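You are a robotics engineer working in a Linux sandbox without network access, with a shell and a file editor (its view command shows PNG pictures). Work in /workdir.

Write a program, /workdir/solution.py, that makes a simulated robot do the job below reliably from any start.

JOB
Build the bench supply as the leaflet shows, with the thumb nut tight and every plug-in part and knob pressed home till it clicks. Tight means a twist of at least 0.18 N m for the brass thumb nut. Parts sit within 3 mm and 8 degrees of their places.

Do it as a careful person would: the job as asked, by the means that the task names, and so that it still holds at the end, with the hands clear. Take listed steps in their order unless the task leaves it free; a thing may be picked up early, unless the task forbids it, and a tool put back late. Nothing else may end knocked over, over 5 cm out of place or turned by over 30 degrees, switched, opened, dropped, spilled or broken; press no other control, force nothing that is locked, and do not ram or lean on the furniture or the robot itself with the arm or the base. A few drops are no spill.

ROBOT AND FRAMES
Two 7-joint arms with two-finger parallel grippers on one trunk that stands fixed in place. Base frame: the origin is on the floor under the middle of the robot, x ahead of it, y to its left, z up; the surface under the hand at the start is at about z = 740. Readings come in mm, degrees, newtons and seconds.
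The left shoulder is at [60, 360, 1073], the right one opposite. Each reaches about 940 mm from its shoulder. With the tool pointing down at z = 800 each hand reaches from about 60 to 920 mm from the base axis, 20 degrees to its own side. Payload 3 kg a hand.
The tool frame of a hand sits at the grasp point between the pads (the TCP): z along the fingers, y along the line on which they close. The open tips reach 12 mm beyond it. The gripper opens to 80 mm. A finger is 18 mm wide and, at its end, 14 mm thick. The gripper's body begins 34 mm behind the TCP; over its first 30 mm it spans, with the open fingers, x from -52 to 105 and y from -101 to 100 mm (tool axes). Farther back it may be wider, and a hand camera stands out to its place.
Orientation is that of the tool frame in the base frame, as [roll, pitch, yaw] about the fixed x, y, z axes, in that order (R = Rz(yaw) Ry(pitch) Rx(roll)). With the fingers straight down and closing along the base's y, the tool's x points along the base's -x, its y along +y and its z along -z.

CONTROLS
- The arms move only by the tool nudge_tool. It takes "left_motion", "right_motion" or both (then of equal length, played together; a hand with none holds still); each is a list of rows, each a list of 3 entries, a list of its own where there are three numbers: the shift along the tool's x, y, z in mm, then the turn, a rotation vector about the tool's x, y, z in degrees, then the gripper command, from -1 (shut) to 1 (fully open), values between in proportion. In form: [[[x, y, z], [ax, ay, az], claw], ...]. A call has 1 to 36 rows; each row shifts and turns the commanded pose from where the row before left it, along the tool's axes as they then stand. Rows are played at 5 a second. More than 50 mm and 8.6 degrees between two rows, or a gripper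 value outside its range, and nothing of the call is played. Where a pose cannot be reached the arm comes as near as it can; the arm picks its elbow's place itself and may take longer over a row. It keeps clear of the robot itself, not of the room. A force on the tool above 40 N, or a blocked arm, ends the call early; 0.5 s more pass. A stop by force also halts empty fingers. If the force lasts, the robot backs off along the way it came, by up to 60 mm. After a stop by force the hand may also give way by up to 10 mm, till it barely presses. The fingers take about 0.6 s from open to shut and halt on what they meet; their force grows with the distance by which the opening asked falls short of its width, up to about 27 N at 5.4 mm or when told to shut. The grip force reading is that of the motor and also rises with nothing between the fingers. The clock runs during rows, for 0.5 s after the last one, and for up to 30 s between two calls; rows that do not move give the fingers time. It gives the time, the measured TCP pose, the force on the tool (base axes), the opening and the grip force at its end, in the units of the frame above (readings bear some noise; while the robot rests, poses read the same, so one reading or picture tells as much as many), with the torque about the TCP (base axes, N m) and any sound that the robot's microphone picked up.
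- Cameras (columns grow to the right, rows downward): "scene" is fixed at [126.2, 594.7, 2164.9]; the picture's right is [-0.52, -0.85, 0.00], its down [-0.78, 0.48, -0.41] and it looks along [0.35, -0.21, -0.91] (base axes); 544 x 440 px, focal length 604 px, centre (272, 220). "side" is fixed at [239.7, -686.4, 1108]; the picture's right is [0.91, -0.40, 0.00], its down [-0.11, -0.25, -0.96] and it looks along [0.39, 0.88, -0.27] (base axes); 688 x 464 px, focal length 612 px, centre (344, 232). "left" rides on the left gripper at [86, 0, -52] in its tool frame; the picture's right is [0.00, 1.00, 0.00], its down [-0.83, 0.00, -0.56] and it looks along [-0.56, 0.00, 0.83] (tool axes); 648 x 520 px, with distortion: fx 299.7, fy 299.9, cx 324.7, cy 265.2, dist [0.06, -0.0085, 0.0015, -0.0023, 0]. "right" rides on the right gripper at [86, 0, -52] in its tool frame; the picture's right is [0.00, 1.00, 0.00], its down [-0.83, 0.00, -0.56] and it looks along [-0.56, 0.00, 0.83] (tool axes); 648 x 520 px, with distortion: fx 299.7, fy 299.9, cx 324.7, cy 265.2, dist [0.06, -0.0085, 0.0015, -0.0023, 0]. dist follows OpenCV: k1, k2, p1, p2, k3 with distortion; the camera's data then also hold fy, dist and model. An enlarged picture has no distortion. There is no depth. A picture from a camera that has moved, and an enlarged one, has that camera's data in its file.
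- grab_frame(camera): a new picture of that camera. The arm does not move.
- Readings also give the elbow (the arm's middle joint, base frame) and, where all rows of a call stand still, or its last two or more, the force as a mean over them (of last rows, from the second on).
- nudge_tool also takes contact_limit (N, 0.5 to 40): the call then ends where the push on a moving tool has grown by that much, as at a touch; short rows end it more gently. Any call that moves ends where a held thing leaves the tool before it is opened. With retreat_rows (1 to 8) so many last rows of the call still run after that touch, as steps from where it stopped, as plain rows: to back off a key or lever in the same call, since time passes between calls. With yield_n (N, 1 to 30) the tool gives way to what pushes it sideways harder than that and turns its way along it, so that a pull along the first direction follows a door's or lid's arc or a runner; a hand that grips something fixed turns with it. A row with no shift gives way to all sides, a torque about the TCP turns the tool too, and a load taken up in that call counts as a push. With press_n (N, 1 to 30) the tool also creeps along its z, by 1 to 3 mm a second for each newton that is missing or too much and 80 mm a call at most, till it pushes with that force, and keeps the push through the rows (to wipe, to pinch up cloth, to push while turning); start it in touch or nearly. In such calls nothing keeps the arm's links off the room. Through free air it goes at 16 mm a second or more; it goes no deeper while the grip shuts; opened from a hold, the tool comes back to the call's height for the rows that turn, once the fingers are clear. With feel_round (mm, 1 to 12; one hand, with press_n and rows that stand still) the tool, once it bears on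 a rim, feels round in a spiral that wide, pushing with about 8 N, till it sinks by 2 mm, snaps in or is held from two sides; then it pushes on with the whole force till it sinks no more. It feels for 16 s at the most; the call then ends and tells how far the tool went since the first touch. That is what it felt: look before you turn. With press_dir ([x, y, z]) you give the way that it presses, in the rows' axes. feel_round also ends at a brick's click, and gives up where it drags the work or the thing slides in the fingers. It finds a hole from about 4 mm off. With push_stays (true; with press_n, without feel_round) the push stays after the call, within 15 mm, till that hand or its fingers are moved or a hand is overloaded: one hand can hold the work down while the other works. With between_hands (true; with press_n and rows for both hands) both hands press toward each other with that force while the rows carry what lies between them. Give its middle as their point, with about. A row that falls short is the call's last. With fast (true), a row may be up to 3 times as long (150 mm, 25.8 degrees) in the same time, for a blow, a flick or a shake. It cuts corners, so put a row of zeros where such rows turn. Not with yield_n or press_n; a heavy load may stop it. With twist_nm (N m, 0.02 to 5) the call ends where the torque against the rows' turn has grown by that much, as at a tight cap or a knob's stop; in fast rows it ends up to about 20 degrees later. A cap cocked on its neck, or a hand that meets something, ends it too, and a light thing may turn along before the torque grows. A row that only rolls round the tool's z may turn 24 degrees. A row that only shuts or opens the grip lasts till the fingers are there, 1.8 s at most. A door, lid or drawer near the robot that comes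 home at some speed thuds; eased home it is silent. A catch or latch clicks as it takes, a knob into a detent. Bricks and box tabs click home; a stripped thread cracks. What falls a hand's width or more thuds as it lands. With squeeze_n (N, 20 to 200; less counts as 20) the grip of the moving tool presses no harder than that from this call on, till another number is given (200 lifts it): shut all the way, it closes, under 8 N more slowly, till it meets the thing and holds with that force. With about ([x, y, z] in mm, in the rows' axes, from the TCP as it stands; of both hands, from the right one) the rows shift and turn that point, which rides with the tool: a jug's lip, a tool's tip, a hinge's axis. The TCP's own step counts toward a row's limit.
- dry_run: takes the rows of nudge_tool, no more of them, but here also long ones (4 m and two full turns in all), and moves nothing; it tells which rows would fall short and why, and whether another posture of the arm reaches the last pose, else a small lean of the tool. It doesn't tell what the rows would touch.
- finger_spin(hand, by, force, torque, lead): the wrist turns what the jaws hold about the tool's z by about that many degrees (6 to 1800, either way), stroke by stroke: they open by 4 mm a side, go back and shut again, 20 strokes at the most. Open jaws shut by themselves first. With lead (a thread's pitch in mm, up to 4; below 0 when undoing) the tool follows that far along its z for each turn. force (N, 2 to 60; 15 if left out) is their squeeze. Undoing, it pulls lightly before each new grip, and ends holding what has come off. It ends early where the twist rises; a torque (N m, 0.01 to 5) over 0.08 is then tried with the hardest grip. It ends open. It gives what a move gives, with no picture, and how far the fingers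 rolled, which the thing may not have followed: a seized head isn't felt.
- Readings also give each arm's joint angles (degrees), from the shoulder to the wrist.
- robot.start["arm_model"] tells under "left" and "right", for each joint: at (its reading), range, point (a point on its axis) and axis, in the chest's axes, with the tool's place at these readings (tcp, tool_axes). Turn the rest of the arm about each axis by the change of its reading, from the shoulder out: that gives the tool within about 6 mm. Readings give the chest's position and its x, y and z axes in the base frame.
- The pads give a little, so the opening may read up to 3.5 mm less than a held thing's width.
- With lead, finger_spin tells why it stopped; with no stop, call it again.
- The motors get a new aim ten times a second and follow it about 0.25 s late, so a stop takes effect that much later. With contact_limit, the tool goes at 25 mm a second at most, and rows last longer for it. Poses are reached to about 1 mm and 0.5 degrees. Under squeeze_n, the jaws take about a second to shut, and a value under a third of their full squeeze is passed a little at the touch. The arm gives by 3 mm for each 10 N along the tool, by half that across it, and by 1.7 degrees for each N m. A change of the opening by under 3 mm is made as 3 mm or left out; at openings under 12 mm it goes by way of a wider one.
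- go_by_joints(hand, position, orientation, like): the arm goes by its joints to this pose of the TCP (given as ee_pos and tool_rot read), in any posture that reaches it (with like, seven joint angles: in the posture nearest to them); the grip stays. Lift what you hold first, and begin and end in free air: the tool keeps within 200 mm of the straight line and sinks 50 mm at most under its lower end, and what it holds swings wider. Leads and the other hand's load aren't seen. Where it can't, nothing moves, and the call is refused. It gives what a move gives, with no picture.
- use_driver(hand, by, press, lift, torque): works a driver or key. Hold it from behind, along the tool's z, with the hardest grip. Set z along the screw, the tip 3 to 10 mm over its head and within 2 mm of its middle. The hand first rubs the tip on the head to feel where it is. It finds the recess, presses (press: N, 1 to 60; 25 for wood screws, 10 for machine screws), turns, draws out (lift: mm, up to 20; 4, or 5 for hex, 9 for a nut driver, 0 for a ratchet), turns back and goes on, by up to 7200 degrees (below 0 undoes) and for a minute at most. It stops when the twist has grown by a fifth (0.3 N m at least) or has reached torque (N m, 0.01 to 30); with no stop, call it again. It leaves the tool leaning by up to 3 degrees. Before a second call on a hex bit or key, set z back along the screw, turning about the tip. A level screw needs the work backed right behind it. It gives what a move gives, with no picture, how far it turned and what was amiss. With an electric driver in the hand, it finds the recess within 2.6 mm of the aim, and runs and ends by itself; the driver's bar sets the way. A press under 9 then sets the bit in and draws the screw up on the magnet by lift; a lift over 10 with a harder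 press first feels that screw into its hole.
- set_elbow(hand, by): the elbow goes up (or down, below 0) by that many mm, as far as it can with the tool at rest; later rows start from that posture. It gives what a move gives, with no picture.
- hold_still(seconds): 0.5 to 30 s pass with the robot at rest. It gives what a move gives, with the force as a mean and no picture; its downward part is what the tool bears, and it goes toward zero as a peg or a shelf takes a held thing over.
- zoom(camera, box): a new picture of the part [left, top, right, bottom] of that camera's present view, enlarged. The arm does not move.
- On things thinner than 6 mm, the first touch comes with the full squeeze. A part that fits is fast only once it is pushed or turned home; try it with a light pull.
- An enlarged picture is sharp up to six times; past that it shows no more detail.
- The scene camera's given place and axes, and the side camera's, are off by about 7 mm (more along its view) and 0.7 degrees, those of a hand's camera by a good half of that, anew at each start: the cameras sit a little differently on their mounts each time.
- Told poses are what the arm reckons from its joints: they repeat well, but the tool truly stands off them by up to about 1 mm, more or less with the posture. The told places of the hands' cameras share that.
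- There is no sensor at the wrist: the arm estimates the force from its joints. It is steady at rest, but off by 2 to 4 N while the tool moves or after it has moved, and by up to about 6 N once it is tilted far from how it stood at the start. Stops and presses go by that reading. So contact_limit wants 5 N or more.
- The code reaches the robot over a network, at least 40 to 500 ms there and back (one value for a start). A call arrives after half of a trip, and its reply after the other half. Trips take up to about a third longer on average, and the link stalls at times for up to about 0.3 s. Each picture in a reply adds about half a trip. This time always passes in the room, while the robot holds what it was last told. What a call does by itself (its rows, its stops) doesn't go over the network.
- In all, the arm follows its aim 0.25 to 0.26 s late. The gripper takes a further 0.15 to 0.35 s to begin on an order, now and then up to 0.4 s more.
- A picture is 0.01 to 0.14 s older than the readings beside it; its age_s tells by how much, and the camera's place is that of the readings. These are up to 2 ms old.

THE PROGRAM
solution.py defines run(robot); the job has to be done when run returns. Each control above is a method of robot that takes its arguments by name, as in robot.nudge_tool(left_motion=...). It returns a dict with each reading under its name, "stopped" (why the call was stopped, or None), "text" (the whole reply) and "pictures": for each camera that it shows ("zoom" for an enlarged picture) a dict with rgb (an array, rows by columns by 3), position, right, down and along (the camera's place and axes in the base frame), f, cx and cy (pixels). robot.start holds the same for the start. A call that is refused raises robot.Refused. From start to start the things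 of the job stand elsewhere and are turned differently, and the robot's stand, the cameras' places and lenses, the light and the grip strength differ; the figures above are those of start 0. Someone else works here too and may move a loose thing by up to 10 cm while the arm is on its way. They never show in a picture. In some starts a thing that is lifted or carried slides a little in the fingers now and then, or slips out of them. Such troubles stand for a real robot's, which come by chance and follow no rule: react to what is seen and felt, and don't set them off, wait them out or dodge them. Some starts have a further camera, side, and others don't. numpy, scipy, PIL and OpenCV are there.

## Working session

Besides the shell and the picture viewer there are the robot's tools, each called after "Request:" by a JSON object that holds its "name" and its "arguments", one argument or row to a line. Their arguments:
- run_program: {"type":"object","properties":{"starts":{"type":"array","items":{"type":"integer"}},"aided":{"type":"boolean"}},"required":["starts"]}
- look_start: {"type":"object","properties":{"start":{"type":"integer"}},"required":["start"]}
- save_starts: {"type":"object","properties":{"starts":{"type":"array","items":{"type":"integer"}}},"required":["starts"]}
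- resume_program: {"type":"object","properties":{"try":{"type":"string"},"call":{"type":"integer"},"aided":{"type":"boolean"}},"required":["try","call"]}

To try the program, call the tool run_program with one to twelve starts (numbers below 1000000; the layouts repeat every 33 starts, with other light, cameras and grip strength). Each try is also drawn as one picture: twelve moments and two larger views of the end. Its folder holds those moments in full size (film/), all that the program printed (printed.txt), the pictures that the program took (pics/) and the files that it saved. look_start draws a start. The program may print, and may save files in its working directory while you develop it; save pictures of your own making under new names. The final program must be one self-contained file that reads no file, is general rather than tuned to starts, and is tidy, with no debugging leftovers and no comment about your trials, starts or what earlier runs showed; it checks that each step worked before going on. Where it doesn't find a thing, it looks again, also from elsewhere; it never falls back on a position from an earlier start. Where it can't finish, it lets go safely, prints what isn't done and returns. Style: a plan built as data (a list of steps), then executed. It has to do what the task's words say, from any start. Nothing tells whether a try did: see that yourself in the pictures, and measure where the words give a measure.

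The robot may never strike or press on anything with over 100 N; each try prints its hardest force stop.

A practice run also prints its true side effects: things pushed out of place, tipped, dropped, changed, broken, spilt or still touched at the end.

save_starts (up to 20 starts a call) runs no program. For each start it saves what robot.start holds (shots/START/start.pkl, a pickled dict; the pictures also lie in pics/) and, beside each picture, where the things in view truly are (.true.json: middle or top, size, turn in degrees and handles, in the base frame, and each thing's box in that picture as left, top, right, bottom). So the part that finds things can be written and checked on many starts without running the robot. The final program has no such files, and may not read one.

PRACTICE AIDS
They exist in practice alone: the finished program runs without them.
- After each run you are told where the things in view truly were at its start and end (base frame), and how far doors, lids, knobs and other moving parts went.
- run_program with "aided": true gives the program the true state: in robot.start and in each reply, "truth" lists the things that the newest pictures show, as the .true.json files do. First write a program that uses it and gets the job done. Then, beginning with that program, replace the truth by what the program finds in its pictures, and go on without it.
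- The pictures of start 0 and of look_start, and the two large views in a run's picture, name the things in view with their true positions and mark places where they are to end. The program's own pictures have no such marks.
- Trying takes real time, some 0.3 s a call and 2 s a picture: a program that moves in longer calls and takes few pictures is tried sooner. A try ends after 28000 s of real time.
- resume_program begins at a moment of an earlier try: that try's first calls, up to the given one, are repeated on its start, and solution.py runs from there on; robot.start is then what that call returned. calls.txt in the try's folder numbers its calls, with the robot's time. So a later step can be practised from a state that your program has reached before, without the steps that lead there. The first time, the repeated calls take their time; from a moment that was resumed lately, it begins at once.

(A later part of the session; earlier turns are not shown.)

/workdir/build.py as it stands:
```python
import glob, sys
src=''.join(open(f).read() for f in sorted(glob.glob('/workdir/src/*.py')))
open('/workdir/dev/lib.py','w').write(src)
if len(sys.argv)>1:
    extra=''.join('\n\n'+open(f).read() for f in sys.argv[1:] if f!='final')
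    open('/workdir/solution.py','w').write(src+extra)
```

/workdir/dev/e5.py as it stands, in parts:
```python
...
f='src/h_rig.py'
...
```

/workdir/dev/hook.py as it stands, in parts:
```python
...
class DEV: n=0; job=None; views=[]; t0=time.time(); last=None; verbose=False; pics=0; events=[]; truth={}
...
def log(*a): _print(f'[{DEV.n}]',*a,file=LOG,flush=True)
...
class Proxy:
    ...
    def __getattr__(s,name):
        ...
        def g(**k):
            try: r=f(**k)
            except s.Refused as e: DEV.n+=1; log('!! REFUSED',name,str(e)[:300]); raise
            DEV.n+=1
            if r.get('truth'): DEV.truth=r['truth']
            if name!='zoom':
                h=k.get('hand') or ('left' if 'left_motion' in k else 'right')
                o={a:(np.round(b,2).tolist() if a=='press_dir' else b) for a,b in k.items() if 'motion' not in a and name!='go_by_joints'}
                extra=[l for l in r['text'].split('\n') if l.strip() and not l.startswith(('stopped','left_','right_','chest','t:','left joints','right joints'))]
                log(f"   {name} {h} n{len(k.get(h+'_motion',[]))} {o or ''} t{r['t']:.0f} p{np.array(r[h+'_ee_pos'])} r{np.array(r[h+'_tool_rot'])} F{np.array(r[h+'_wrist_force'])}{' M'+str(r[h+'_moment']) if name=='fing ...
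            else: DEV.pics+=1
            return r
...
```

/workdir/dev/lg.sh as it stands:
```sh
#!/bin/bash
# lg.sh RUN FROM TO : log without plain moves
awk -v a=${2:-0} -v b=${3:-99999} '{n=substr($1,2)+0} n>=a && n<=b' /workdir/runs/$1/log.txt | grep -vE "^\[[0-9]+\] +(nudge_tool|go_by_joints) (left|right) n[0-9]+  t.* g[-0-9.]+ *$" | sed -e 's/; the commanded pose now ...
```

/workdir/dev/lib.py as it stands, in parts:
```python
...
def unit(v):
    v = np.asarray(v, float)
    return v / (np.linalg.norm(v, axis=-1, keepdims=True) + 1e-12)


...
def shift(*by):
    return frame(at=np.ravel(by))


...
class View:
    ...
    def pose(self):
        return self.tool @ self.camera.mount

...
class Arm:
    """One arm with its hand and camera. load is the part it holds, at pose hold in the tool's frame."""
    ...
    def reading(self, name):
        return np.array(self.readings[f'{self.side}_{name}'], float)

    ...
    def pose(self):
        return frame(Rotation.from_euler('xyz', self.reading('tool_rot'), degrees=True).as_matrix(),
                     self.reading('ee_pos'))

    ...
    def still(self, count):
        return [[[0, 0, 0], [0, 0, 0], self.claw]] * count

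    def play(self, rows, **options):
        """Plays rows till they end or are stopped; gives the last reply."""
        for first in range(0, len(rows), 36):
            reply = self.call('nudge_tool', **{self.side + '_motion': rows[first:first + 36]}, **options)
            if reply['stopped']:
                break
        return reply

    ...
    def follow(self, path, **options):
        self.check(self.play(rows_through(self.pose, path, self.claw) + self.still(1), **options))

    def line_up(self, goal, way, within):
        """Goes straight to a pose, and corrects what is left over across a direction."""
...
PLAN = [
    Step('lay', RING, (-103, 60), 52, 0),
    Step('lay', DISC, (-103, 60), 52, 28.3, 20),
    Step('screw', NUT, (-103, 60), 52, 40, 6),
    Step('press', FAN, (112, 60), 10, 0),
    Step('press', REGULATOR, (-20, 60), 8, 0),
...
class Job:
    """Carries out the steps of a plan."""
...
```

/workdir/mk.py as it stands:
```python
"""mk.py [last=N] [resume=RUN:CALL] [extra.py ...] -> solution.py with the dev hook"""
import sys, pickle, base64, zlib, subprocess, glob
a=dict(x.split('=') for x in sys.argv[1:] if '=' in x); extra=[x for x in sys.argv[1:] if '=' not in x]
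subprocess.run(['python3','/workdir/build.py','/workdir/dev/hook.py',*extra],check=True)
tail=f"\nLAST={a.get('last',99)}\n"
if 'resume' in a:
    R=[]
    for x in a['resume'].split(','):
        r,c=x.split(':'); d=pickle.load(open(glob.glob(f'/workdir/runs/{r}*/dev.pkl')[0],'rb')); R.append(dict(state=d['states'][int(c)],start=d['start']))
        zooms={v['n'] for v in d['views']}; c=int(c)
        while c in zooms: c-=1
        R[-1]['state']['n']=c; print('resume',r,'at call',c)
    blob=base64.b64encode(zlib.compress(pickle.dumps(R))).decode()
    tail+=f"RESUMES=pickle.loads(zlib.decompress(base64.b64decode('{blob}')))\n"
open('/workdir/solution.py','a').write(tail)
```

Request:
{"name": "run_program", "arguments": {
  "starts": [0,2,5,7,9,11],
  "aided": true
}}

```text
start 0: the program ran to its end; ended at 1880 s after 1020 calls; force stops 1, the hardest at 40 N; side effects: none; picture: runs/016_start0/film.png
truly, at the start (base frame, mm): supply chassis middle [616.0, 244.0, 786.0], turned -90.0 degrees; ring transformer middle [762.0, 639.0, 766.0], turned -91.0 degrees; clamp disc middle [507.0, 661.0, 753.0], turned -36.0 degrees; brass thumb nut middle [673.0, 688.0, 747.0], turned -153.0 degrees; finned regulator middle [746.0, 296.0, 763.0], turned 84.0 degrees; finned regulator middle [442.0, -42.0, 751.0], turned -120.0 degrees; fan cassette middle [671.0, -48.0, 761.0], turned 102.0 degrees; square rectifier middle [839.0, 561.0, 748.0], turned 34.0 degrees; blue capacitor middle [577.0, 635.0, 763.0], turned 113.0 degrees; blue capacitor middle [435.0, 622.0, 751.0], turned -53.0 degrees; blue capacitor middle [614.0, 587.0, 763.0], turned 114.0 degrees; blue capacitor middle [655.0, 486.0, 763.0], turned -127.0 degrees; orange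 relay middle [819.0, -51.0, 750.0], turned -4.0 degrees; orange relay middle [793.0, -188.0, 750.0], turned 136.0 degrees; red blade fuse middle [487.0, 514.0, 755.0], turned -180.0 degrees; blue blade fuse middle [472.0, 187.0, 745.0], turned -68.0 degrees
truly, at the end (base frame, mm): supply chassis middle [615.0, 245.0, 786.0], turned -90.0 degrees; ring transformer middle [675.0, 348.0, 782.0], turned 176.0 degrees; clamp disc middle [674.0, 348.0, 802.0], turned -125.0 degrees; brass thumb nut middle [674.0, 348.0, 815.0], turned -160.0 degrees; finned regulator middle [675.0, 265.0, 788.0], turned -90.0 degrees; finned regulator middle [676.0, 200.0, 788.0], turned -90.0 degrees; fan cassette middle [676.0, 133.0, 800.0], turned -90.0 degrees; square rectifier middle [608.0, 362.0, 776.0], turned 91.0 degrees; blue capacitor middle [614.0, 196.0, 786.0], turned -10.0 degrees; blue capacitor middle [613.0, 276.0, 786.0], turned 38.0 degrees; blue capacitor middle [613.0, 236.0, 786.0], turned -45.0 degrees; blue capacitor middle [613.0, 317.0, 786.0], turned -72.0 degrees; orange relay middle [610.0, 158.0, 785.0], turned 90.0 degrees; orange relay middle [610.0, 120.0, 785.0], turned 90.0 degrees; red blade fuse middle [551.0, 366.0, 786.0], turned -90.0 degrees; blue blade fuse middle [551.0, 332.0, 786.0], turned -90.0 degrees
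[1020] real 2047s, 224 pictures

start 2: the program ran to its end; ended at 2441 s after 1154 calls; force stops 2, the hardest at 46 N; side effects: none; picture: runs/016_start2/film.png
truly, at the start (base frame, mm): supply chassis middle [616.0, 244.0, 786.0], turned -90.0 degrees; ring transformer middle [714.0, 551.0, 766.0], turned -107.0 degrees; clamp disc middle [831.0, 527.0, 746.0], turned 130.0 degrees; brass thumb nut middle [689.0, 475.0, 759.0], turned 54.0 degrees; finned regulator middle [454.0, 3.0, 751.0], turned 85.0 degrees; finned regulator middle [584.0, -144.0, 763.0], turned 155.0 degrees; fan cassette middle [681.0, -61.0, 761.0], turned 130.0 degrees; square rectifier middle [469.0, 393.0, 748.0], turned 123.0 degrees; blue capacitor middle [739.0, 677.0, 751.0], turned -107.0 degrees; blue capacitor middle [544.0, 496.0, 763.0], turned 89.0 degrees; blue capacitor middle [442.0, 336.0, 751.0], turned 70.0 degrees; blue capacitor middle [819.0, 649.0, 751.0], turned -13.0 degrees; orange relay middle [470.0, 149.0, 756.0], turned -162.0 degrees; orange relay middle [456.0, -44.0, 750.0], turned -107.0 degrees; red blade fuse middle [581.0, 475.0, 757.0], turned 121.0 degrees; blue blade fuse middle [575.0, 661.0, 745.0], turned 4.0 degrees
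truly, at the end (base frame, mm): supply chassis middle [616.0, 244.0, 786.0], turned -90.0 degrees; ring transformer middle [676.0, 348.0, 782.0], turned 171.0 degrees; clamp disc middle [675.0, 348.0, 802.0], turned -139.0 degrees; brass thumb nut middle [675.0, 348.0, 815.0], turned -10.0 degrees; finned regulator middle [676.0, 265.0, 788.0], turned 90.0 degrees; finned regulator middle [676.0, 200.0, 788.0], turned 90.0 degrees; fan cassette middle [677.0, 133.0, 800.0], turned -90.0 degrees; square rectifier middle [609.0, 362.0, 776.0], turned -180.0 degrees; blue capacitor middle [614.0, 236.0, 786.0], turned -48.0 degrees; blue capacitor middle [614.0, 276.0, 786.0], turned -50.0 degrees; blue capacitor middle [614.0, 316.0, 786.0], turned 29.0 degrees; blue capacitor middle [614.0, 196.0, 786.0], turned -57.0 degrees; orange relay middle [610.0, 158.0, 785.0], turned -90.0 degrees; orange relay middle [611.0, 119.0, 785.0], turned 91.0 degrees; red blade fuse middle [552.0, 366.0, 786.0], turned -90.0 degrees; blue blade fuse middle [552.0, 332.0, 786.0], turned -90.0 degrees
[1148] !! Stopped, as too many tries. Not done: terminal, red knob, white knob
[1154] real 2495s, 275 pictures

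start 5: the program ran to its end; ended at 1949 s after 903 calls; force stops 1, the hardest at 74 N; side effects: none; picture: runs/016_start5/film.png
truly, at the start (base frame, mm): supply chassis middle [608.0, 299.0, 786.0], turned -179.0 degrees; ring transformer middle [763.0, 638.0, 766.0], turned -14.0 degrees; clamp disc middle [610.0, 672.0, 746.0], turned 76.0 degrees; brass thumb nut middle [670.0, 459.0, 759.0], turned 36.0 degrees; finned regulator middle [778.0, -146.0, 763.0], turned 8.0 degrees; finned regulator middle [729.0, 71.0, 763.0], turned 52.0 degrees; fan cassette middle [580.0, -103.0, 761.0], turned 98.0 degrees; square rectifier middle [494.0, 522.0, 760.0], turned 97.0 degrees; blue capacitor middle [787.0, 558.0, 763.0], turned 95.0 degrees; blue capacitor middle [606.0, 432.0, 763.0], turned -178.0 degrees; blue capacitor middle [443.0, 347.0, 751.0], turned 92.0 degrees; blue capacitor middle [463.0, 575.0, 751.0], turned 111.0 degrees; orange relay middle [774.0, -5.0, 762.0], turned 50.0 degrees; orange relay middle [760.0, -86.0, 762.0], turned 1.0 degrees; red blade fuse middle [841.0, 471.0, 745.0], turned -62.0 degrees; blue blade fuse middle [757.0, 710.0, 745.0], turned 61.0 degrees
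truly, at the end (base frame, mm): supply chassis middle [610.0, 299.0, 786.0], turned -179.0 degrees; ring transformer middle [714.0, 241.0, 782.0], turned 35.0 degrees; clamp disc middle [713.0, 240.0, 802.0], turned 142.0 degrees; brass thumb nut middle [714.0, 241.0, 815.0], turned -11.0 degrees; finned regulator middle [566.0, 238.0, 788.0], turned 1.0 degrees; finned regulator middle [631.0, 239.0, 788.0], turned -179.0 degrees; fan cassette middle [499.0, 237.0, 800.0], turned 1.0 degrees; square rectifier middle [728.0, 307.0, 776.0], turned 1.0 degrees; blue capacitor middle [562.0, 300.0, 786.0], turned -6.0 degrees; blue capacitor middle [643.0, 302.0, 787.0], turned -10.0 degrees; blue capacitor middle [682.0, 302.0, 786.0], turned -10.0 degrees; blue capacitor middle [602.0, 301.0, 786.0], turned -91.0 degrees; orange relay middle [523.0, 303.0, 785.0], turned 1.0 degrees; orange relay middle [370.0, 99.0, 757.0], turned 0.0 degrees; red blade fuse middle [841.0, 471.0, 745.0], turned -62.0 degrees; blue blade fuse middle [757.0, 710.0, 745.0], turned 61.0 degrees
[892] !! Stopped, as too many tries. Not done: relay, red fuse, blue fuse, yellow fuse, terminal, terminal, red knob, white knob
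[903] real 2387s, 186 pictures

start 7: the program ran to its end; ended at 1926 s after 1008 calls; force stops 0; side effects: none; picture: runs/016_start7/film.png
truly, at the start (base frame, mm): supply chassis middle [616.0, 244.0, 786.0], turned -90.0 degrees; ring transformer middle [787.0, 655.0, 762.0], turned -62.0 degrees; clamp disc middle [636.0, 710.0, 746.0], turned 129.0 degrees; brass thumb nut middle [736.0, 357.0, 759.0], turned -35.0 degrees; finned regulator middle [741.0, 39.0, 772.0], turned -90.0 degrees; finned regulator middle [644.0, 68.0, 763.0], turned 0.0 degrees; fan cassette middle [539.0, -61.0, 761.0], turned 98.0 degrees; square rectifier middle [707.0, 690.0, 748.0], turned -156.0 degrees; blue capacitor middle [565.0, 502.0, 763.0], turned -27.0 degrees; blue capacitor middle [469.0, 171.0, 751.0], turned -37.0 degrees; blue capacitor middle [706.0, 496.0, 763.0], turned 46.0 degrees; blue capacitor middle [789.0, 520.0, 763.0], turned 109.0 degrees; orange relay middle [444.0, 280.0, 750.0], turned -120.0 degrees; orange relay middle [647.0, -116.0, 762.0], turned 86.0 degrees; red blade fuse middle [628.0, 592.0, 757.0], turned -150.0 degrees; blue blade fuse middle [650.0, 521.0, 757.0], turned -28.0 degrees
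truly, at the end (base frame, mm): supply chassis middle [616.0, 243.0, 786.0], turned -90.0 degrees; ring transformer middle [676.0, 346.0, 782.0], turned 171.0 degrees; clamp disc middle [675.0, 346.0, 802.0], turned -171.0 degrees; brass thumb nut middle [676.0, 347.0, 815.0], turned -52.0 degrees; finned regulator middle [676.0, 199.0, 788.0], turned -90.0 degrees; finned regulator middle [676.0, 264.0, 788.0], turned -90.0 degrees; fan cassette middle [676.0, 132.0, 800.0], turned -90.0 degrees; square rectifier middle [610.0, 361.0, 776.0], turned -90.0 degrees; blue capacitor middle [614.0, 275.0, 786.0], turned -46.0 degrees; blue capacitor middle [614.0, 315.0, 786.0], turned -70.0 degrees; blue capacitor middle [615.0, 195.0, 787.0], turned -63.0 degrees; blue capacitor middle [614.0, 235.0, 786.0], turned -46.0 degrees; orange relay middle [610.0, 157.0, 785.0], turned 90.0 degrees; orange relay middle [610.0, 118.0, 785.0], turned 90.0 degrees; red blade fuse middle [552.0, 365.0, 787.0], turned 90.0 degrees; blue blade fuse middle [552.0, 331.0, 786.0], turned 90.0 degrees
[1008] real 2106s, 224 pictures

start 9: the program ran to its end; ended at 1653 s after 920 calls; force stops 0; side effects: none; picture: runs/016_start9/film.png
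truly, at the start (base frame, mm): supply chassis middle [666.0, 194.0, 786.0], turned -90.0 degrees; ring transformer middle [841.0, 603.0, 762.0], turned -99.0 degrees; clamp disc middle [647.0, 598.0, 757.0], turned 58.0 degrees; brass thumb nut middle [764.0, 543.0, 759.0], turned 141.0 degrees; finned regulator middle [703.0, -150.0, 763.0], turned 53.0 degrees; finned regulator middle [559.0, -11.0, 763.0], turned 102.0 degrees; fan cassette middle [523.0, -163.0, 757.0], turned -180.0 degrees; square rectifier middle [626.0, 443.0, 760.0], turned -77.0 degrees; blue capacitor middle [674.0, 555.0, 763.0], turned 104.0 degrees; blue capacitor middle [773.0, 408.0, 763.0], turned 172.0 degrees; blue capacitor middle [503.0, 342.0, 751.0], turned 67.0 degrees; blue capacitor middle [533.0, 627.0, 751.0], turned 151.0 degrees; orange relay middle [584.0, -179.0, 762.0], turned -62.0 degrees; orange relay middle [870.0, -155.0, 750.0], turned -106.0 degrees; red blade fuse middle [762.0, 614.0, 749.0], turned 73.0 degrees; blue blade fuse middle [556.0, 563.0, 757.0], turned -40.0 degrees
truly, at the end (base frame, mm): supply chassis middle [666.0, 195.0, 786.0], turned -90.0 degrees; ring transformer middle [725.0, 298.0, 782.0], turned -173.0 degrees; clamp disc middle [724.0, 298.0, 802.0], turned -23.0 degrees; brass thumb nut middle [725.0, 298.0, 815.0], turned 129.0 degrees; finned regulator middle [726.0, 150.0, 788.0], turned 90.0 degrees; finned regulator middle [725.0, 215.0, 788.0], turned -90.0 degrees; fan cassette middle [726.0, 83.0, 800.0], turned 90.0 degrees; square rectifier middle [659.0, 313.0, 776.0], turned -90.0 degrees; blue capacitor middle [664.0, 146.0, 786.0], turned -80.0 degrees; blue capacitor middle [664.0, 227.0, 786.0], turned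 25.0 degrees; blue capacitor middle [663.0, 266.0, 786.0], turned -55.0 degrees; blue capacitor middle [664.0, 186.0, 786.0], turned -53.0 degrees; orange relay middle [660.0, 108.0, 785.0], turned 91.0 degrees; orange relay middle [891.0, -99.0, 750.0], turned -106.0 degrees; red blade fuse middle [762.0, 615.0, 749.0], turned 72.0 degrees; blue blade fuse middle [556.0, 563.0, 757.0], turned -39.0 degrees
[913] !! Stopped, as too many tries. Not done: relay, red fuse, blue fuse, yellow fuse, terminal, terminal, red knob, white knob
[920] real 1880s, 235 pictures

start 11: the program ran to its end; ended at 1989 s after 586 calls; force stops 1, the hardest at 40 N; side effects: none; picture: runs/016_start11/film.png
truly, at the start (base frame, mm): supply chassis middle [616.0, 344.0, 786.0], turned -90.0 degrees; ring transformer middle [531.0, 796.0, 754.0], turned 24.0 degrees; clamp disc middle [372.0, 743.0, 746.0], turned 64.0 degrees; brass thumb nut middle [629.0, 731.0, 759.0], turned 1.0 degrees; finned regulator middle [556.0, 24.0, 763.0], turned 5.0 degrees; finned regulator middle [502.0, 144.0, 763.0], turned 117.0 degrees; fan cassette middle [840.0, -5.0, 749.0], turned 119.0 degrees; square rectifier middle [565.0, 725.0, 760.0], turned -102.0 degrees; blue capacitor middle [563.0, 579.0, 763.0], turned -103.0 degrees; blue capacitor middle [482.0, 369.0, 759.0], turned -180.0 degrees; blue capacitor middle [786.0, 715.0, 763.0], turned -152.0 degrees; blue capacitor middle [742.0, 382.0, 763.0], turned -133.0 degrees; orange relay middle [764.0, 48.0, 762.0], turned 123.0 degrees; orange relay middle [747.0, 159.0, 762.0], turned -121.0 degrees; red blade fuse middle [468.0, 397.0, 745.0], turned -31.0 degrees; blue blade fuse middle [734.0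, 307.0, 757.0], turned 175.0 degrees
truly, at the end (base frame, mm): supply chassis middle [616.0, 344.0, 786.0], turned -90.0 degrees; ring transformer middle [677.0, 447.0, 782.0], turned 50.0 degrees; clamp disc middle [675.0, 447.0, 802.0], turned 6.0 degrees; brass thumb nut middle [676.0, 448.0, 815.0], turned -15.0 degrees; finned regulator middle [676.0, 300.0, 788.0], turned -90.0 degrees; finned regulator middle [676.0, 365.0, 788.0], turned -90.0 degrees; fan cassette middle [676.0, 233.0, 800.0], turned -90.0 degrees; square rectifier middle [610.0, 462.0, 776.0], turned 0.0 degrees; blue capacitor middle [563.0, 579.0, 763.0], turned -103.0 degrees; blue capacitor middle [614.0, 417.0, 786.0], turned -48.0 degrees; blue capacitor middle [786.0, 715.0, 763.0], turned -150.0 degrees; blue capacitor middle [757.0, 387.0, 763.0], turned -145.0 degrees; orange relay middle [764.0, 47.0, 762.0], turned 96.0 degrees; orange relay middle [747.0, 159.0, 762.0], turned -93.0 degrees; red blade fuse middle [468.0, 397.0, 745.0], turned -31.0 degrees; blue blade fuse middle [734.0, 307.0, 757.0], turned 175.0 degrees
[579] !! Stopped, as too many tries. Not done: capacitor, capacitor, capacitor, relay, relay, red fuse, blue fuse, yellow fuse, terminal, terminal, red knob, white knob
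[586] real 2451s, 120 pictures
```

```bash
cd /workdir/dev; cat > tr.sh <<'E'
#!/bin/bash
# tr.sh RUNPREFIX : troubles, with repeats folded
for d in /workdir/runs/$1*; do echo "## $(basename $d)"; grep -E '!!' $d/log.txt | sed -e 's/; the commanded pose.*//' -e 's/ !! / /' -e 's/was stopped: stopped in row [0-9]* ([a-z]* hand)//' | cut -c1-${W:-130} | awk '{n=$1; $1=""; if(!($0 in c)){o[++k]=$0; f[$0]=n} c[$0]++; l[$0]=n} END{for(i=1;i<=k;i++){s=o[i]; print f[s] (c[s]>1? ".." l[s] " x" c[s]:"") s}}'; done
E
chmod +x tr.sh; ./tr.sh 016_; rm -f ../pics/a.png; python3 -c "
import cv2,numpy as np
a=[cv2.imread(f'/workdir/runs/016_start{k}/final{y}.jpg') for k in (0,7) for y in (0,70)]
cv2.imwrite('/workdir/pics/a.png',np.vstack([np.hstack(a[:2]),np.hstack(a[2:])]))"
```

```text
## 016_start0
[188] regulator: the right hand was stopped: stopped (right hand): the held thing left the tool
[226] regulator: the regulator is not where it was seen
[956] REFUSED go_by_joints it found no way there; nothing moved
## 016_start11
[144] fan: there is no way to take it
[579] Stopped, as too many tries. Not done: capacitor, capacitor, capacitor, relay, relay, red fuse, blue fuse, yellow fuse, termi
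## 016_start2
[646] red fuse: the fingers met something
[867] terminal: the right hand was stopped: stopped (right hand): the held thing left the tool
[882]..[955] x3 terminal: there is no way to take it
[931]..[1146] x22 terminal: the terminal is not where it was seen
[1148] Stopped, as too many tries. Not done: terminal, red knob, white knob
## 016_start5
[892] Stopped, as too many tries. Not done: relay, red fuse, blue fuse, yellow fuse, terminal, terminal, red knob, white knob
## 016_start7
[177] fan: it has moved in the fingers
[430] capacitor: the left hand : the held thing left the tool
## 016_start9
[293]..[322] x2 rectifier: it has moved in the fingers
[487] capacitor: the capacitor is not where it was seen
[604] capacitor: the left hand was stopped: stopped (left hand): the held thing left the tool
[657] capacitor: the right hand was stopped: stopped (right hand): the held thing left the tool
[764]..[911] x22 relay: there is no way to take it
[913] Stopped, as too many tries. Not done: relay, red fuse, blue fuse, yellow fuse, terminal, terminal, red knob, white knob
```

View /workdir/pics/a.png

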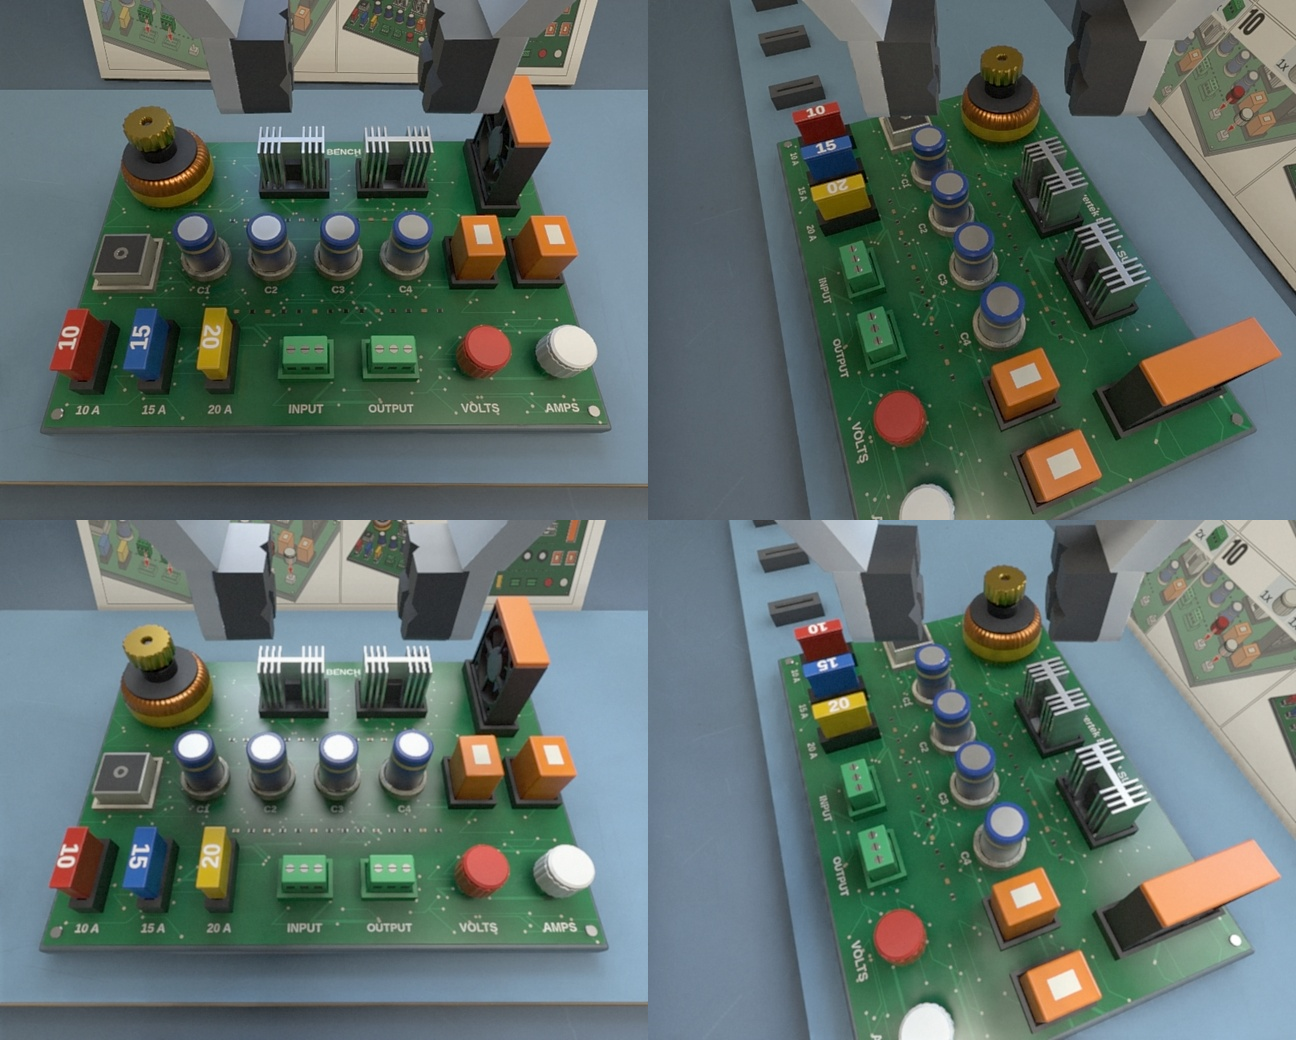

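```bash
cd /workdir/dev; grep -n -iE "above 40|force on the tool (rose|went|exceed)|overload|blocked|stop by force|backed" ../runs/016_start*/log.txt | cut -c1-520 | sed 's/^..\/runs\///' | head; echo; grep -hE "finger_spin" ../runs/016_start{0,5}/log.txt | cut -c1-420
```

```text
[125]    finger_spin left n0 {'hand': 'left', 'by': 1800, 'force': 15, 'torque': 0.28, 'lead': 1.0} t265 p[675.4 347.5 830.4] r[-178.7   -0.9  -49.8] F[1.1 1.  0.3] M[-0.27, 0.09, 0.01] q o43.2 g0.0  fingers rolled: 1130.0 | strokes: 7
[131]    finger_spin left n0 {'hand': 'left', 'by': 1800, 'force': 15, 'torque': 0.28, 'lead': 1.0} t331 p[673.9 347.9 826.9] r[-179.3    0.5  -39.8] F[ 1.7  1.8 -0.9] M[-0.4, 0.11, 0.02] q o41.8 g0.1  fingers rolled: 890.0 | strokes: 6
[133]    finger_spin left n0 {'hand': 'left', 'by': 1800, 'force': 15, 'torque': 0.28, 'lead': 1.0} t357 p[673.6 348.1 825.8] r[-179.7    0.4   62.9] F[1.8 1.8 0. ] M[-0.29, 0.03, -0.15] q o41.8 g0.1 the twist at the wrist rose to the torque asked for fingers rolled: 134.0 | strokes: 3
[133]    finger_spin left n0 {'hand': 'left', 'by': 1800, 'force': 15, 'torque': 0.28, 'lead': 1.0} t264 p[711.5 240.2 828.6] r[-179.9   -0.9  -54.2] F[ 0.  -0.7  1.9] M[0.03, 0.18, 0.09] q o41.8 g0.1  fingers rolled: 1140.0 | strokes: 7
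[135]    finger_spin left n0 {'hand': 'left', 'by': 1800, 'force': 15, 'torque': 0.28, 'lead': 1.0} t327 p[711.4 240.1 825.4] r[180.   -0.2 -44.9] F[0.1 0.7 0.8] M[-0.07, 0.19, 0.11] q o41.8 g0.0  fingers rolled: 890.0 | strokes: 6
[142]    finger_spin left n0 {'hand': 'left', 'by': 1800, 'force': 15, 'torque': 0.28, 'lead': 1.0} t369 p[713.5 240.7 826.3] r[-179.5   -0.8  -25.6] F[0.6 0.2 0.6] M[-0.01, 0.07, 0.11] q o41.6 g0.1 the twist at the wrist rose to the torque asked for fingers rolled: 200.0 | strokes: 5
```

```bash
cd /workdir/dev; W=190 ./lg.sh 016_start0 800 1020 | grep -E "home|snap|press_n|CONTACT|==|!!|held" | grep -v "== pick\|== hand" | awk '/held/{h=$0;next} /== fit/{print;next} /CONTACT/{print h} {print}' | cut -c1-190
```

```text
[807] == fit blue fuse real 1708s
[812] held blue fuse 0.36/0.88 moved [ 0.2 0.1 -0.1 -0. -0. -0.1] err[-0.2 0.2 -0.3] tilt 0.3/1 0.1s
[816] left n4 {'contact_limit': 7} t1538 p[550.8 331.4 812. ] r[179.7 0.4 90.5] F[ 2. 3.5 -0.4] q o29.2 g26.5 stopped in row 3 (left hand): CONTACT 
[817] left n10 {'press_n': 22, 'press_dir': [0.01, -0.01, 1.0]} t1540 p[550.9 330.9 802.8] r[179.7 0.3 90.5] F[-3. 1.7 22.4] q o29.2 g26.8 heard: snap
[820] home blue fuse True 0.92 [-0.4 -0.8 0. 1. -0.6 -0.9] err[-0.8 -0.2 0.3] tilt 0.2/0
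[833] == put_down yellow fuse real 1748s
[867] == fit yellow fuse real 1796s
[873] held yellow fuse 0.46/0.94 moved [ 0.1 0. -0. -0.1 -0.1 0. ] 0.1s
[875] left n4 {'contact_limit': 7} t1635 p[551.1 297. 808.7] r[-179.5 0.2 90.4] F[ 1.5 1.3 -4.2] q o29.2 g26.9 stopped in row 4 (left hand): CONTACT 
[876] left n10 {'press_n': 22, 'press_dir': [0.0, 0.01, 1.0]} t1638 p[551.3 296.8 806.7] r[-179.6 0.1 90.5] F[-9.6 2.4 22.1] q o29.2 g27.0 
[877] left n10 {'press_n': 30, 'press_dir': [0.0, 0.01, 1.0]} t1639 p[551.3 296.6 802.8] r[-179.6 0.1 90.4] F[-1.3 1.2 -1.8] q o29.2 g26.5 stopped in row 3 (left hand): the force on the tool
[880] home yellow fuse True 0.92 [ 0. -0.7 0.3 0.3 -0.8 0.2] 
[910] == fit terminal real 1867s
[916] held terminal 0.43/0.92 moved [ 0.1 -0. -0.1 -0.3 -0.7 0. ] 0.1s
[919] left n4 {'contact_limit': 7} t1709 p[550. 254.3 794.6] r[-179.3 -0.1 -179.3] F[1.5 1.1 0.8] q o21.2 g27.0 stopped in row 4 (left hand): CONTACT stops so far: 1, the hardest at 40 N
[920] left n10 {'press_n': 22, 'press_dir': [-0.0, 0.01, 1.0]} t1712 p[549.7 254.1 793.4] r[-179.5 0.1 -179.5] F[-6.5 2.4 22.2] q o21.2 g27.1 heard: snap | stops so far: 1, the hardest at 40
[923] home terminal True 0.97 [ 0.2 -0.3 0.7 1.5 -0.3 0.2] 
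[953] == fit terminal real 1936s
[956] !! REFUSED go_by_joints it found no way there; nothing moved
[964] left n10 {'press_n': 22, 'press_dir': [0.53, -0.0, 0.85]} t1790 p[545.5 209.9 793.9] r[ 179.7 32.7 -179.8] F[-3.1 3.2 22.5] q o21.2 g26.5 heard: snap | stops so far: 1, the hardest at 
[967] home terminal True 0.99 [-0.4 -0.2 0. -0.4 0. 0. ] 
[980] == fit red knob real 1975s
[984] held red knob 0.42/0.97 moved [-0.1 0. -0. 0. -0.3 0. ] 0.1s
[986] left n4 {'contact_limit': 7} t1820 p[550. 163.6 796.7] r[179.9 -1. 177.5] F[2.4 1. 0.7] q o21.6 g26.8 stopped in row 4 (left hand): CONTACT stops so far: 1, the hardest at 40 N
[987] left n10 {'press_n': 22, 'press_dir': [-0.02, -0.0, 1.0]} t1823 p[550.7 163.8 794.3] r[-180. -0.7 177.5] F[-2.5 5.7 21.8] q o21.2 g26.9 heard: snap | stops so far: 1, the hardest at 40
[990] home red knob True 0.95 [0.1 0. 0.6 0.3 0.4 0.1] 
[1001] == fit white knob real 2013s
[1005] held white knob 0.37/0.95 moved [ 0.1 0.1 -0.1 -0.1 -0. 0.1] 0.1s
[1009] left n4 {'contact_limit': 7} t1860 p[550.3 122.3 795.9] r[ 179.7 -0.8 -139.3] F[1.3 1.4 1.3] q o21.6 g26.6 stopped in row 4 (left hand): CONTACT stops so far: 1, the hardest at 40 N
[1010] left n10 {'press_n': 22, 'press_dir': [-0.01, -0.01, 1.0]} t1863 p[550.8 122.1 793.9] r[ 179.9 -0.7 -139.3] F[-5.8 4.4 20.1] q o21.6 g27.2 heard: snap | stops so far: 1, the hardest a
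[1013] home white knob True 0.65 [ 0.2 -0.5 2.1 2.4 1.1 -0. ] 
[1013] == finish white knob real 2039s
```

```bash
cd /workdir/dev; sed -i "s/'left joints','right joints'))\]/'left joints','right joints','stops so far'))]/" hook.py; sed -i "s/-e 's\/nudge_tool \/\/'/-e 's\/stops so far.*\/\/' -e 's\/ q o\/ o\/' -e 's\/nudge_tool \/\/'/" lg.sh; for k in 0 2 5 11; do grep -E "stopped" ../runs/016_start$k/log.txt | grep -v "changed by as much\|held thing left" | sed 's/.*nudge_tool//' | cut -c1-480; grep -E "stopped" ../runs/016_start$k/log.txt | grep -v "changed by as much\|held thing left" | cut -c1-8; done; echo; grep -hE "press_n" ../runs/016_start*/log.txt | awk '{f=($0 ~ /press_n.: 22/)?22:($0 ~ /press_n.: 30/)?30:($0 ~ /feel_round/)?"feel":"other"; s=($0 ~ /snap/)?"snap":"none"; c[f" "s]++} END{for(k in c) print k,c[k]}'
```

```text
 left n5 {'press_n': 12, 'press_dir': [0.29, -0.0, 0.96], 'feel_round': 3} t685 p[604.8 362.7 792. ] r[ 179.7   17.9 -179.5] F[1.4 1.1 1.3] q o27.4 g27.4 stopped in row 5 (left hand): it sank and bears again, or is held from two sides; the commanded pose is now the measured one the left tool went since the first touch: [-1.6, 0.5, -2.2]
 left n10 {'press_n': 30, 'press_dir': [0.0, 0.01, 1.0]} t1639 p[551.3 296.6 802.8] r[-179.6    0.1   90.4] F[-1.3  1.2 -1.8] q o29.2 g26.5 stopped in row 3 (left hand): the force on the tool passed its limit at 40 N (the readings are from after the stop); the commanded pose is now the measured one heard: snap | stops so far: 1, the hardest at 40 N
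[333]   
[877]   
 left n14 {'press_n': 7, 'press_dir': [0.0, -0.0, 1.0]} t1403 p[607.5 432.4 774.7] r[179.9  -0.1 179.9] F[0.8 2.  0.3] q o0.7 g0.1 stopped in row 14 (left hand): the force on the tool passed its limit at 40 N (the readings are from after the stop); the commanded pose is now the measured one stops so far: 1, the hardest at 40 N
 left n10 {'press_n': 30, 'press_dir': [0.05, -0.01, 1.0]} t1517 p[551.5 366.4 802.8] r[179.9   2.6  90.4] F[1.3 0.7 0.3] q o29.3 g31.8 stopped in row 8 (left hand): the force on the tool passed its limit at 46 N (the readings are from after the stop); the commanded pose is now the measured one heard: snap | stops so far: 2, the hardest at 46 N
[655]   
[720]   
 left n10 {'press_n': 30, 'press_dir': [-0.01, -0.02, 1.0]} t508 p[630.2 239.2 802.8] r[179.7  -0.6  91.4] F[-1.7 -0.5  4.8] q o39.4 g40.1 stopped in row 10 (left hand): the force on the tool passed its limit at 74 N (the readings are from after the stop); the commanded pose is now the measured one heard: snap | stops so far: 1, the hardest at 74 N
[235]   
 left n8 {'press_n': 7, 'press_dir': [0.01, 0.0, 1.0]} t1158 p[757.6 359.1 787.3] r[ 179.8    0.4 -180. ] F[ 0.8  1.1 -1.2] q o0.7 g0.0 stopped in row 7 (left hand): the force on the tool passed its limit at 40 N (the readings are from after the stop); the commanded pose is now the measured one stops so far: 1, the hardest at 40 N
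[426]   

30 snap 15
22 none 15
feel none 1
other none 38
22 snap 56
```

```bash
cd /workdir/dev; W=200 ./lg.sh 016_start5 226 240 | grep -v board; echo; for d in ../runs/016_start*; do grep -E "== fit|press_n.: (22|30)|contact_limit.: 7" $d/log.txt | sed -e 's/[][]/ /g' | awk '/== fit/{if(s)print s; s=$4" "$5; next} {for(i=1;i<=NF;i++){if($i=="p")z=$(i+3); if($i=="F")F=$(i+1)" "$(i+2)" "$(i+3)}; s=s" | "z" F"F ($0~/snap/?" SNAP":"")} END{print s}' | grep "|.*|.*|" | sed "s/^/$(basename $d|cut -c10-) /"; done
```

```text
[226] held regulator 0.05/0.99 moved [ 0.1 -0. 0. -0. 0.3 -0. ] err[-0.5 0.1 -0.5] tilt 0.5/1 0.2s
[233] left n4 {'contact_limit': 7} t502 p[630.2 239.3 809.6] r[179.4 -0.8 91.4] F[1.8 0.1 2.3] o39.2 g40.0 stopped in row 4 (left hand): CONTACT 
[234] left n10 {'press_n': 22, 'press_dir': [-0.01, -0.01, 1.0]} t505 p[630.2 239.5 809.8] r[179.1 -0.8 91.5] F[-6.6 2.6 21.7] o39.2 g40.1 
[235] left n10 {'press_n': 30, 'press_dir': [-0.01, -0.02, 1.0]} t508 p[630.2 239.2 802.8] r[179.7 -0.6 91.4] F[-1.7 -0.5 4.8] o39.4 g40.1 stopped in row 10 (left hand): the force on the tool passed i
[236] left n2 t509 p[630.9 239.7 802.6] r[179. -0.4 91.4] F[1.1 0.2 1.4] o46.2 g0.0 
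[237] left n2 t510 p[630. 238.9 847.6] r[179. -0.4 91.4] F[ 1. -0.2 0.6] o46.2 g0.1 
[238] home regulator True 0.97 [ 0.1 -0. -0.1 -0.4 -0. 0.2] err[0.1 0.1 0.1] tilt 0.2/0
[238] == pick regulator real 741s
[238] plan pick right side w40 lean1 c2.6 at [ 778.2 -133.2 768.8] g[ -0. 6.3 -13. ] 2.3s
[239] go_by_joints left n0 t515 p[379.8 569.8 990.9] r[ 180. 0.2 -179.9] F[ 1.1 -0.2 0.3] q[-33 -22 0 155 0 47 -33] o46.2 g0.1 
[240] go_by_joints right n0 t518 p[ 655.2 -397.6 998.5] r[178.1 -3.5 169.2] F[ 0.9 -1.1 -1.3] q[ -4 14 0 110 2 58 5] o47.3 g0.0 

0 red fuse | 812.5 F0.7 1.4 1.7 | 807.5 F-4.1 1.2 16.8 | 802.9 F-8.5 0.7 29.3 SNAP
0 yellow fuse | 808.7 F1.5 1.3 -4.2 | 806.7 F-9.6 2.4 22.1 | 802.8 F-1.3 1.2 -1.8 SNAP
2 regulator real | 808.6 F1.1 0.3 -1.3 | 803.9 F-8.9 2.2 21.6 | 803. F-15.6 2.9 31.9 SNAP
2 rectifier real | 790.7 F0. 2.2 -0.5 | 789.9 F-9.6 2.1 22.9 | 785.5 F-8.3 1.7 28.8 SNAP
2 red fuse | 813.2 F1.9 2. 0.8 | 812.3 F-7.6 1.7 21.8 | 802.8 F1.3 0.7 0.3 SNAP
2 blue fuse | 809.8 F3. -0.3 -4.9 | 808.6 F-8.1 0.4 20.6 | 802.7 F-11. -0.6 29.6 SNAP
2 yellow fuse | 809. F2.7 0.5 -3. | 806.8 F-8.7 1.8 22.8 | 802.7 F-9.1 -0.3 29.6 SNAP
5 regulator real | 809.6 F1.8 0.1 2.3 | 809.8 F-6.6 2.6 21.7 | 802.8 F-1.7 -0.5 4.8 SNAP
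5 regulator real | 809.3 F0.9 -0.4 4. | 808.9 F-4.6 -0.4 22.4 | 808. F-6.8 2.3 27.9 SNAP
5 rectifier real | 790.9 F1.1 0. 1.3 | 790.6 F-8.6 1.1 20.7 | 788.4 F-12. 2. 28.4 SNAP
5 capacitor real | 805.4 F1.3 -0.4 1.4 | 802.8 F-3. 0.9 21.5 | 799.5 F-7.2 1.7 30. SNAP
5 relay real | 804.1 F1.2 0.9 -1.1 | 802.3 F-6.9 1.6 22.4 | 799.3 F-11.8 2.7 29.9 SNAP
7 blue fuse | 810.8 F0.9 -1.4 -3.6 | 808.2 F-9. -0.5 22.2 | 802.9 F-12.3 0.5 30. SNAP
7 yellow fuse | 809.8 F2.7 -1.8 -4.3 | 807.5 F-7.9 -0.1 21.7 | 802.9 F-11.3 -0.8 28.4 SNAP
9 relay real | 809.5 F1.7 -0.5 1.7 | 806.9 F-6.2 3.7 22. | 803.9 F-8.6 4.1 28.9 SNAP
```

```bash
cd /workdir; cat > dev/exp_press.py <<'E'
FINAL=False
WANT=[4,6,7,11,13,16,18]
_co2=Job.carry_out
def carry_out(self,step):
    if [s is step for s in PLAN].index(True) in WANT: return _co2(self,step)
Job.carry_out=carry_out
_touch=Arm.touch
def raw(arm,d,n=3):
    r=arm.play([[(arm.pose[:3,:3].T@d).tolist(),[0,0,0],arm.claw]]+arm.still(n)); return arm.reading('wrist_force')
def touch(self,goal,force=8):
    if force!=7: return _touch(self,goal,force)
    step=PLAN[DEV.step]; top=shift(0,0,step.travel+2.5)@goal; rad=unit(np.r_[(goal[:3,3]-self.linkage.points[0])[:2],0]); tan=np.cross(Z,rad)
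    rel=lambda: np.array([rad,tan,Z])@(self.pose[:3,3]-goal[:3,3])
    for name,off in (('out',0.8*rad),('in',-0.8*rad),('side',0.8*tan),('mid',0*rad)):
        self.line_up(shift(off)@top,-Z,0.2); F0=raw(self,-2*Z); rows=[]
        for i in range(30):
            F=np.array([rad,tan,Z])@(raw(self,-1.2*Z+(-0.24*rad if name=='mid' and rows and rows[-1][1][2]>5 else 0))-F0); rows.append((rel(),F))
            if self.clicked or F[2]>(9 if name!='mid' else 33): break
        log('EXP',step.kind.name,name,'snap' if self.clicked else '',' '.join(f'{p[2]:.1f}({p[0]:.1f},{p[1]:.1f}):{F[2]:.0f}({F[0]:.0f},{F[1]:.0f})' for p,F in rows if F[2]>2.5 or p[2]<1))
        if self.clicked: break
        self.follow([top])
    return 0
Arm.touch=touch
E
python3 mk.py dev/exp_press.py
```

```text
(no output)
```

Request:
{"name": "run_program", "arguments": {
  "starts": [2,5],
  "aided": true
}}

```text
start 2: the program ran to its end; ended at 1433 s after 869 calls; force stops 1, the hardest at 40 N; side effects: none; picture: runs/017_start2/film.png
truly, at the start (base frame, mm): supply chassis middle [616.0, 244.0, 786.0], turned -90.0 degrees; ring transformer middle [714.0, 551.0, 766.0], turned -107.0 degrees; clamp disc middle [831.0, 527.0, 746.0], turned 130.0 degrees; brass thumb nut middle [689.0, 475.0, 759.0], turned 54.0 degrees; finned regulator middle [454.0, 3.0, 751.0], turned 85.0 degrees; finned regulator middle [584.0, -144.0, 763.0], turned 155.0 degrees; fan cassette middle [681.0, -61.0, 761.0], turned 130.0 degrees; square rectifier middle [469.0, 393.0, 748.0], turned 123.0 degrees; blue capacitor middle [739.0, 677.0, 751.0], turned -107.0 degrees; blue capacitor middle [544.0, 496.0, 763.0], turned 89.0 degrees; blue capacitor middle [442.0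, 336.0, 751.0], turned 70.0 degrees; blue capacitor middle [819.0, 649.0, 751.0], turned -13.0 degrees; orange relay middle [470.0, 149.0, 756.0], turned -162.0 degrees; orange relay middle [456.0, -44.0, 750.0], turned -107.0 degrees; red blade fuse middle [581.0, 475.0, 757.0], turned 121.0 degrees; blue blade fuse middle [575.0, 661.0, 745.0], turned 4.0 degrees
truly, at the end (base frame, mm): supply chassis middle [616.0, 244.0, 786.0], turned -90.0 degrees; ring transformer middle [714.0, 551.0, 766.0], turned -107.0 degrees; clamp disc middle [831.0, 527.0, 746.0], turned 130.0 degrees; brass thumb nut middle [689.0, 475.0, 759.0], turned 54.0 degrees; finned regulator middle [425.0, 147.0, 751.0], turned 88.0 degrees; finned regulator middle [676.0, 264.0, 788.0], turned 90.0 degrees; fan cassette middle [681.0, -61.0, 761.0], turned 110.0 degrees; square rectifier middle [610.0, 362.0, 776.0], turned 0.0 degrees; blue capacitor middle [739.0, 677.0, 751.0], turned -107.0 degrees; blue capacitor middle [614.0, 316.0, 786.0], turned -34.0 degrees; blue capacitor middle [410.0, 419.0, 751.0], turned 172.0 degrees; blue capacitor middle [819.0, 649.0, 751.0], turned -13.0 degrees; orange relay middle [609.0, 158.0, 786.0], turned 89.0 degrees; orange relay middle [456.0, -44.0, 750.0], turned -107.0 degrees; red blade fuse middle [553.0, 366.0, 786.0], turned -90.0 degrees; blue blade fuse middle [575.0, 661.0, 745.0], turned 4.0 degrees
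[869] real 1611s, 103 pictures

start 5: the program ran to its end; ended at 997 s after 709 calls; force stops 0; side effects: none; picture: runs/017_start5/film.png
truly, at the start (base frame, mm): supply chassis middle [608.0, 299.0, 786.0], turned -179.0 degrees; ring transformer middle [763.0, 638.0, 766.0], turned -14.0 degrees; clamp disc middle [610.0, 672.0, 746.0], turned 76.0 degrees; brass thumb nut middle [670.0, 459.0, 759.0], turned 36.0 degrees; finned regulator middle [778.0, -146.0, 763.0], turned 8.0 degrees; finned regulator middle [729.0, 71.0, 763.0], turned 52.0 degrees; fan cassette middle [580.0, -103.0, 761.0], turned 98.0 degrees; square rectifier middle [494.0, 522.0, 760.0], turned 97.0 degrees; blue capacitor middle [787.0, 558.0, 763.0], turned 95.0 degrees; blue capacitor middle [606.0, 432.0, 763.0], turned -178.0 degrees; blue capacitor middle [443.0, 347.0, 751.0], turned 92.0 degrees; blue capacitor middle [463.0, 575.0, 751.0], turned 111.0 degrees; orange relay middle [774.0, -5.0, 762.0], turned 50.0 degrees; orange relay middle [760.0, -86.0, 762.0], turned 1.0 degrees; red blade fuse middle [841.0, 471.0, 745.0], turned -62.0 degrees; blue blade fuse middle [757.0, 710.0, 745.0], turned 61.0 degrees
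truly, at the end (base frame, mm): supply chassis middle [608.0, 300.0, 786.0], turned -179.0 degrees; ring transformer middle [763.0, 638.0, 766.0], turned -14.0 degrees; clamp disc middle [610.0, 672.0, 746.0], turned 76.0 degrees; brass thumb nut middle [670.0, 459.0, 759.0], turned 36.0 degrees; finned regulator middle [778.0, -146.0, 763.0], turned 8.0 degrees; finned regulator middle [629.0, 240.0, 788.0], turned -179.0 degrees; fan cassette middle [580.0, -103.0, 761.0], turned 116.0 degrees; square rectifier middle [726.0, 307.0, 776.0], turned 1.0 degrees; blue capacitor middle [788.0, 558.0, 763.0], turned 94.0 degrees; blue capacitor middle [680.0, 302.0, 786.0], turned -7.0 degrees; blue capacitor middle [280.0, 56.0, 751.0], turned -48.0 degrees; blue capacitor middle [463.0, 575.0, 751.0], turned 111.0 degrees; orange relay middle [521.0, 304.0, 786.0], turned -179.0 degrees; orange relay middle [760.0, -86.0, 762.0], turned 2.0 degrees; red blade fuse middle [841.0, 471.0, 745.0], turned -62.0 degrees; blue blade fuse middle [757.0, 710.0, 745.0], turned 61.0 degrees
[707] !! Stopped, as too many tries. Not done: red fuse, blue fuse, yellow fuse, terminal, terminal, red knob, white knob
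[709] real 1113s, 141 pictures
```

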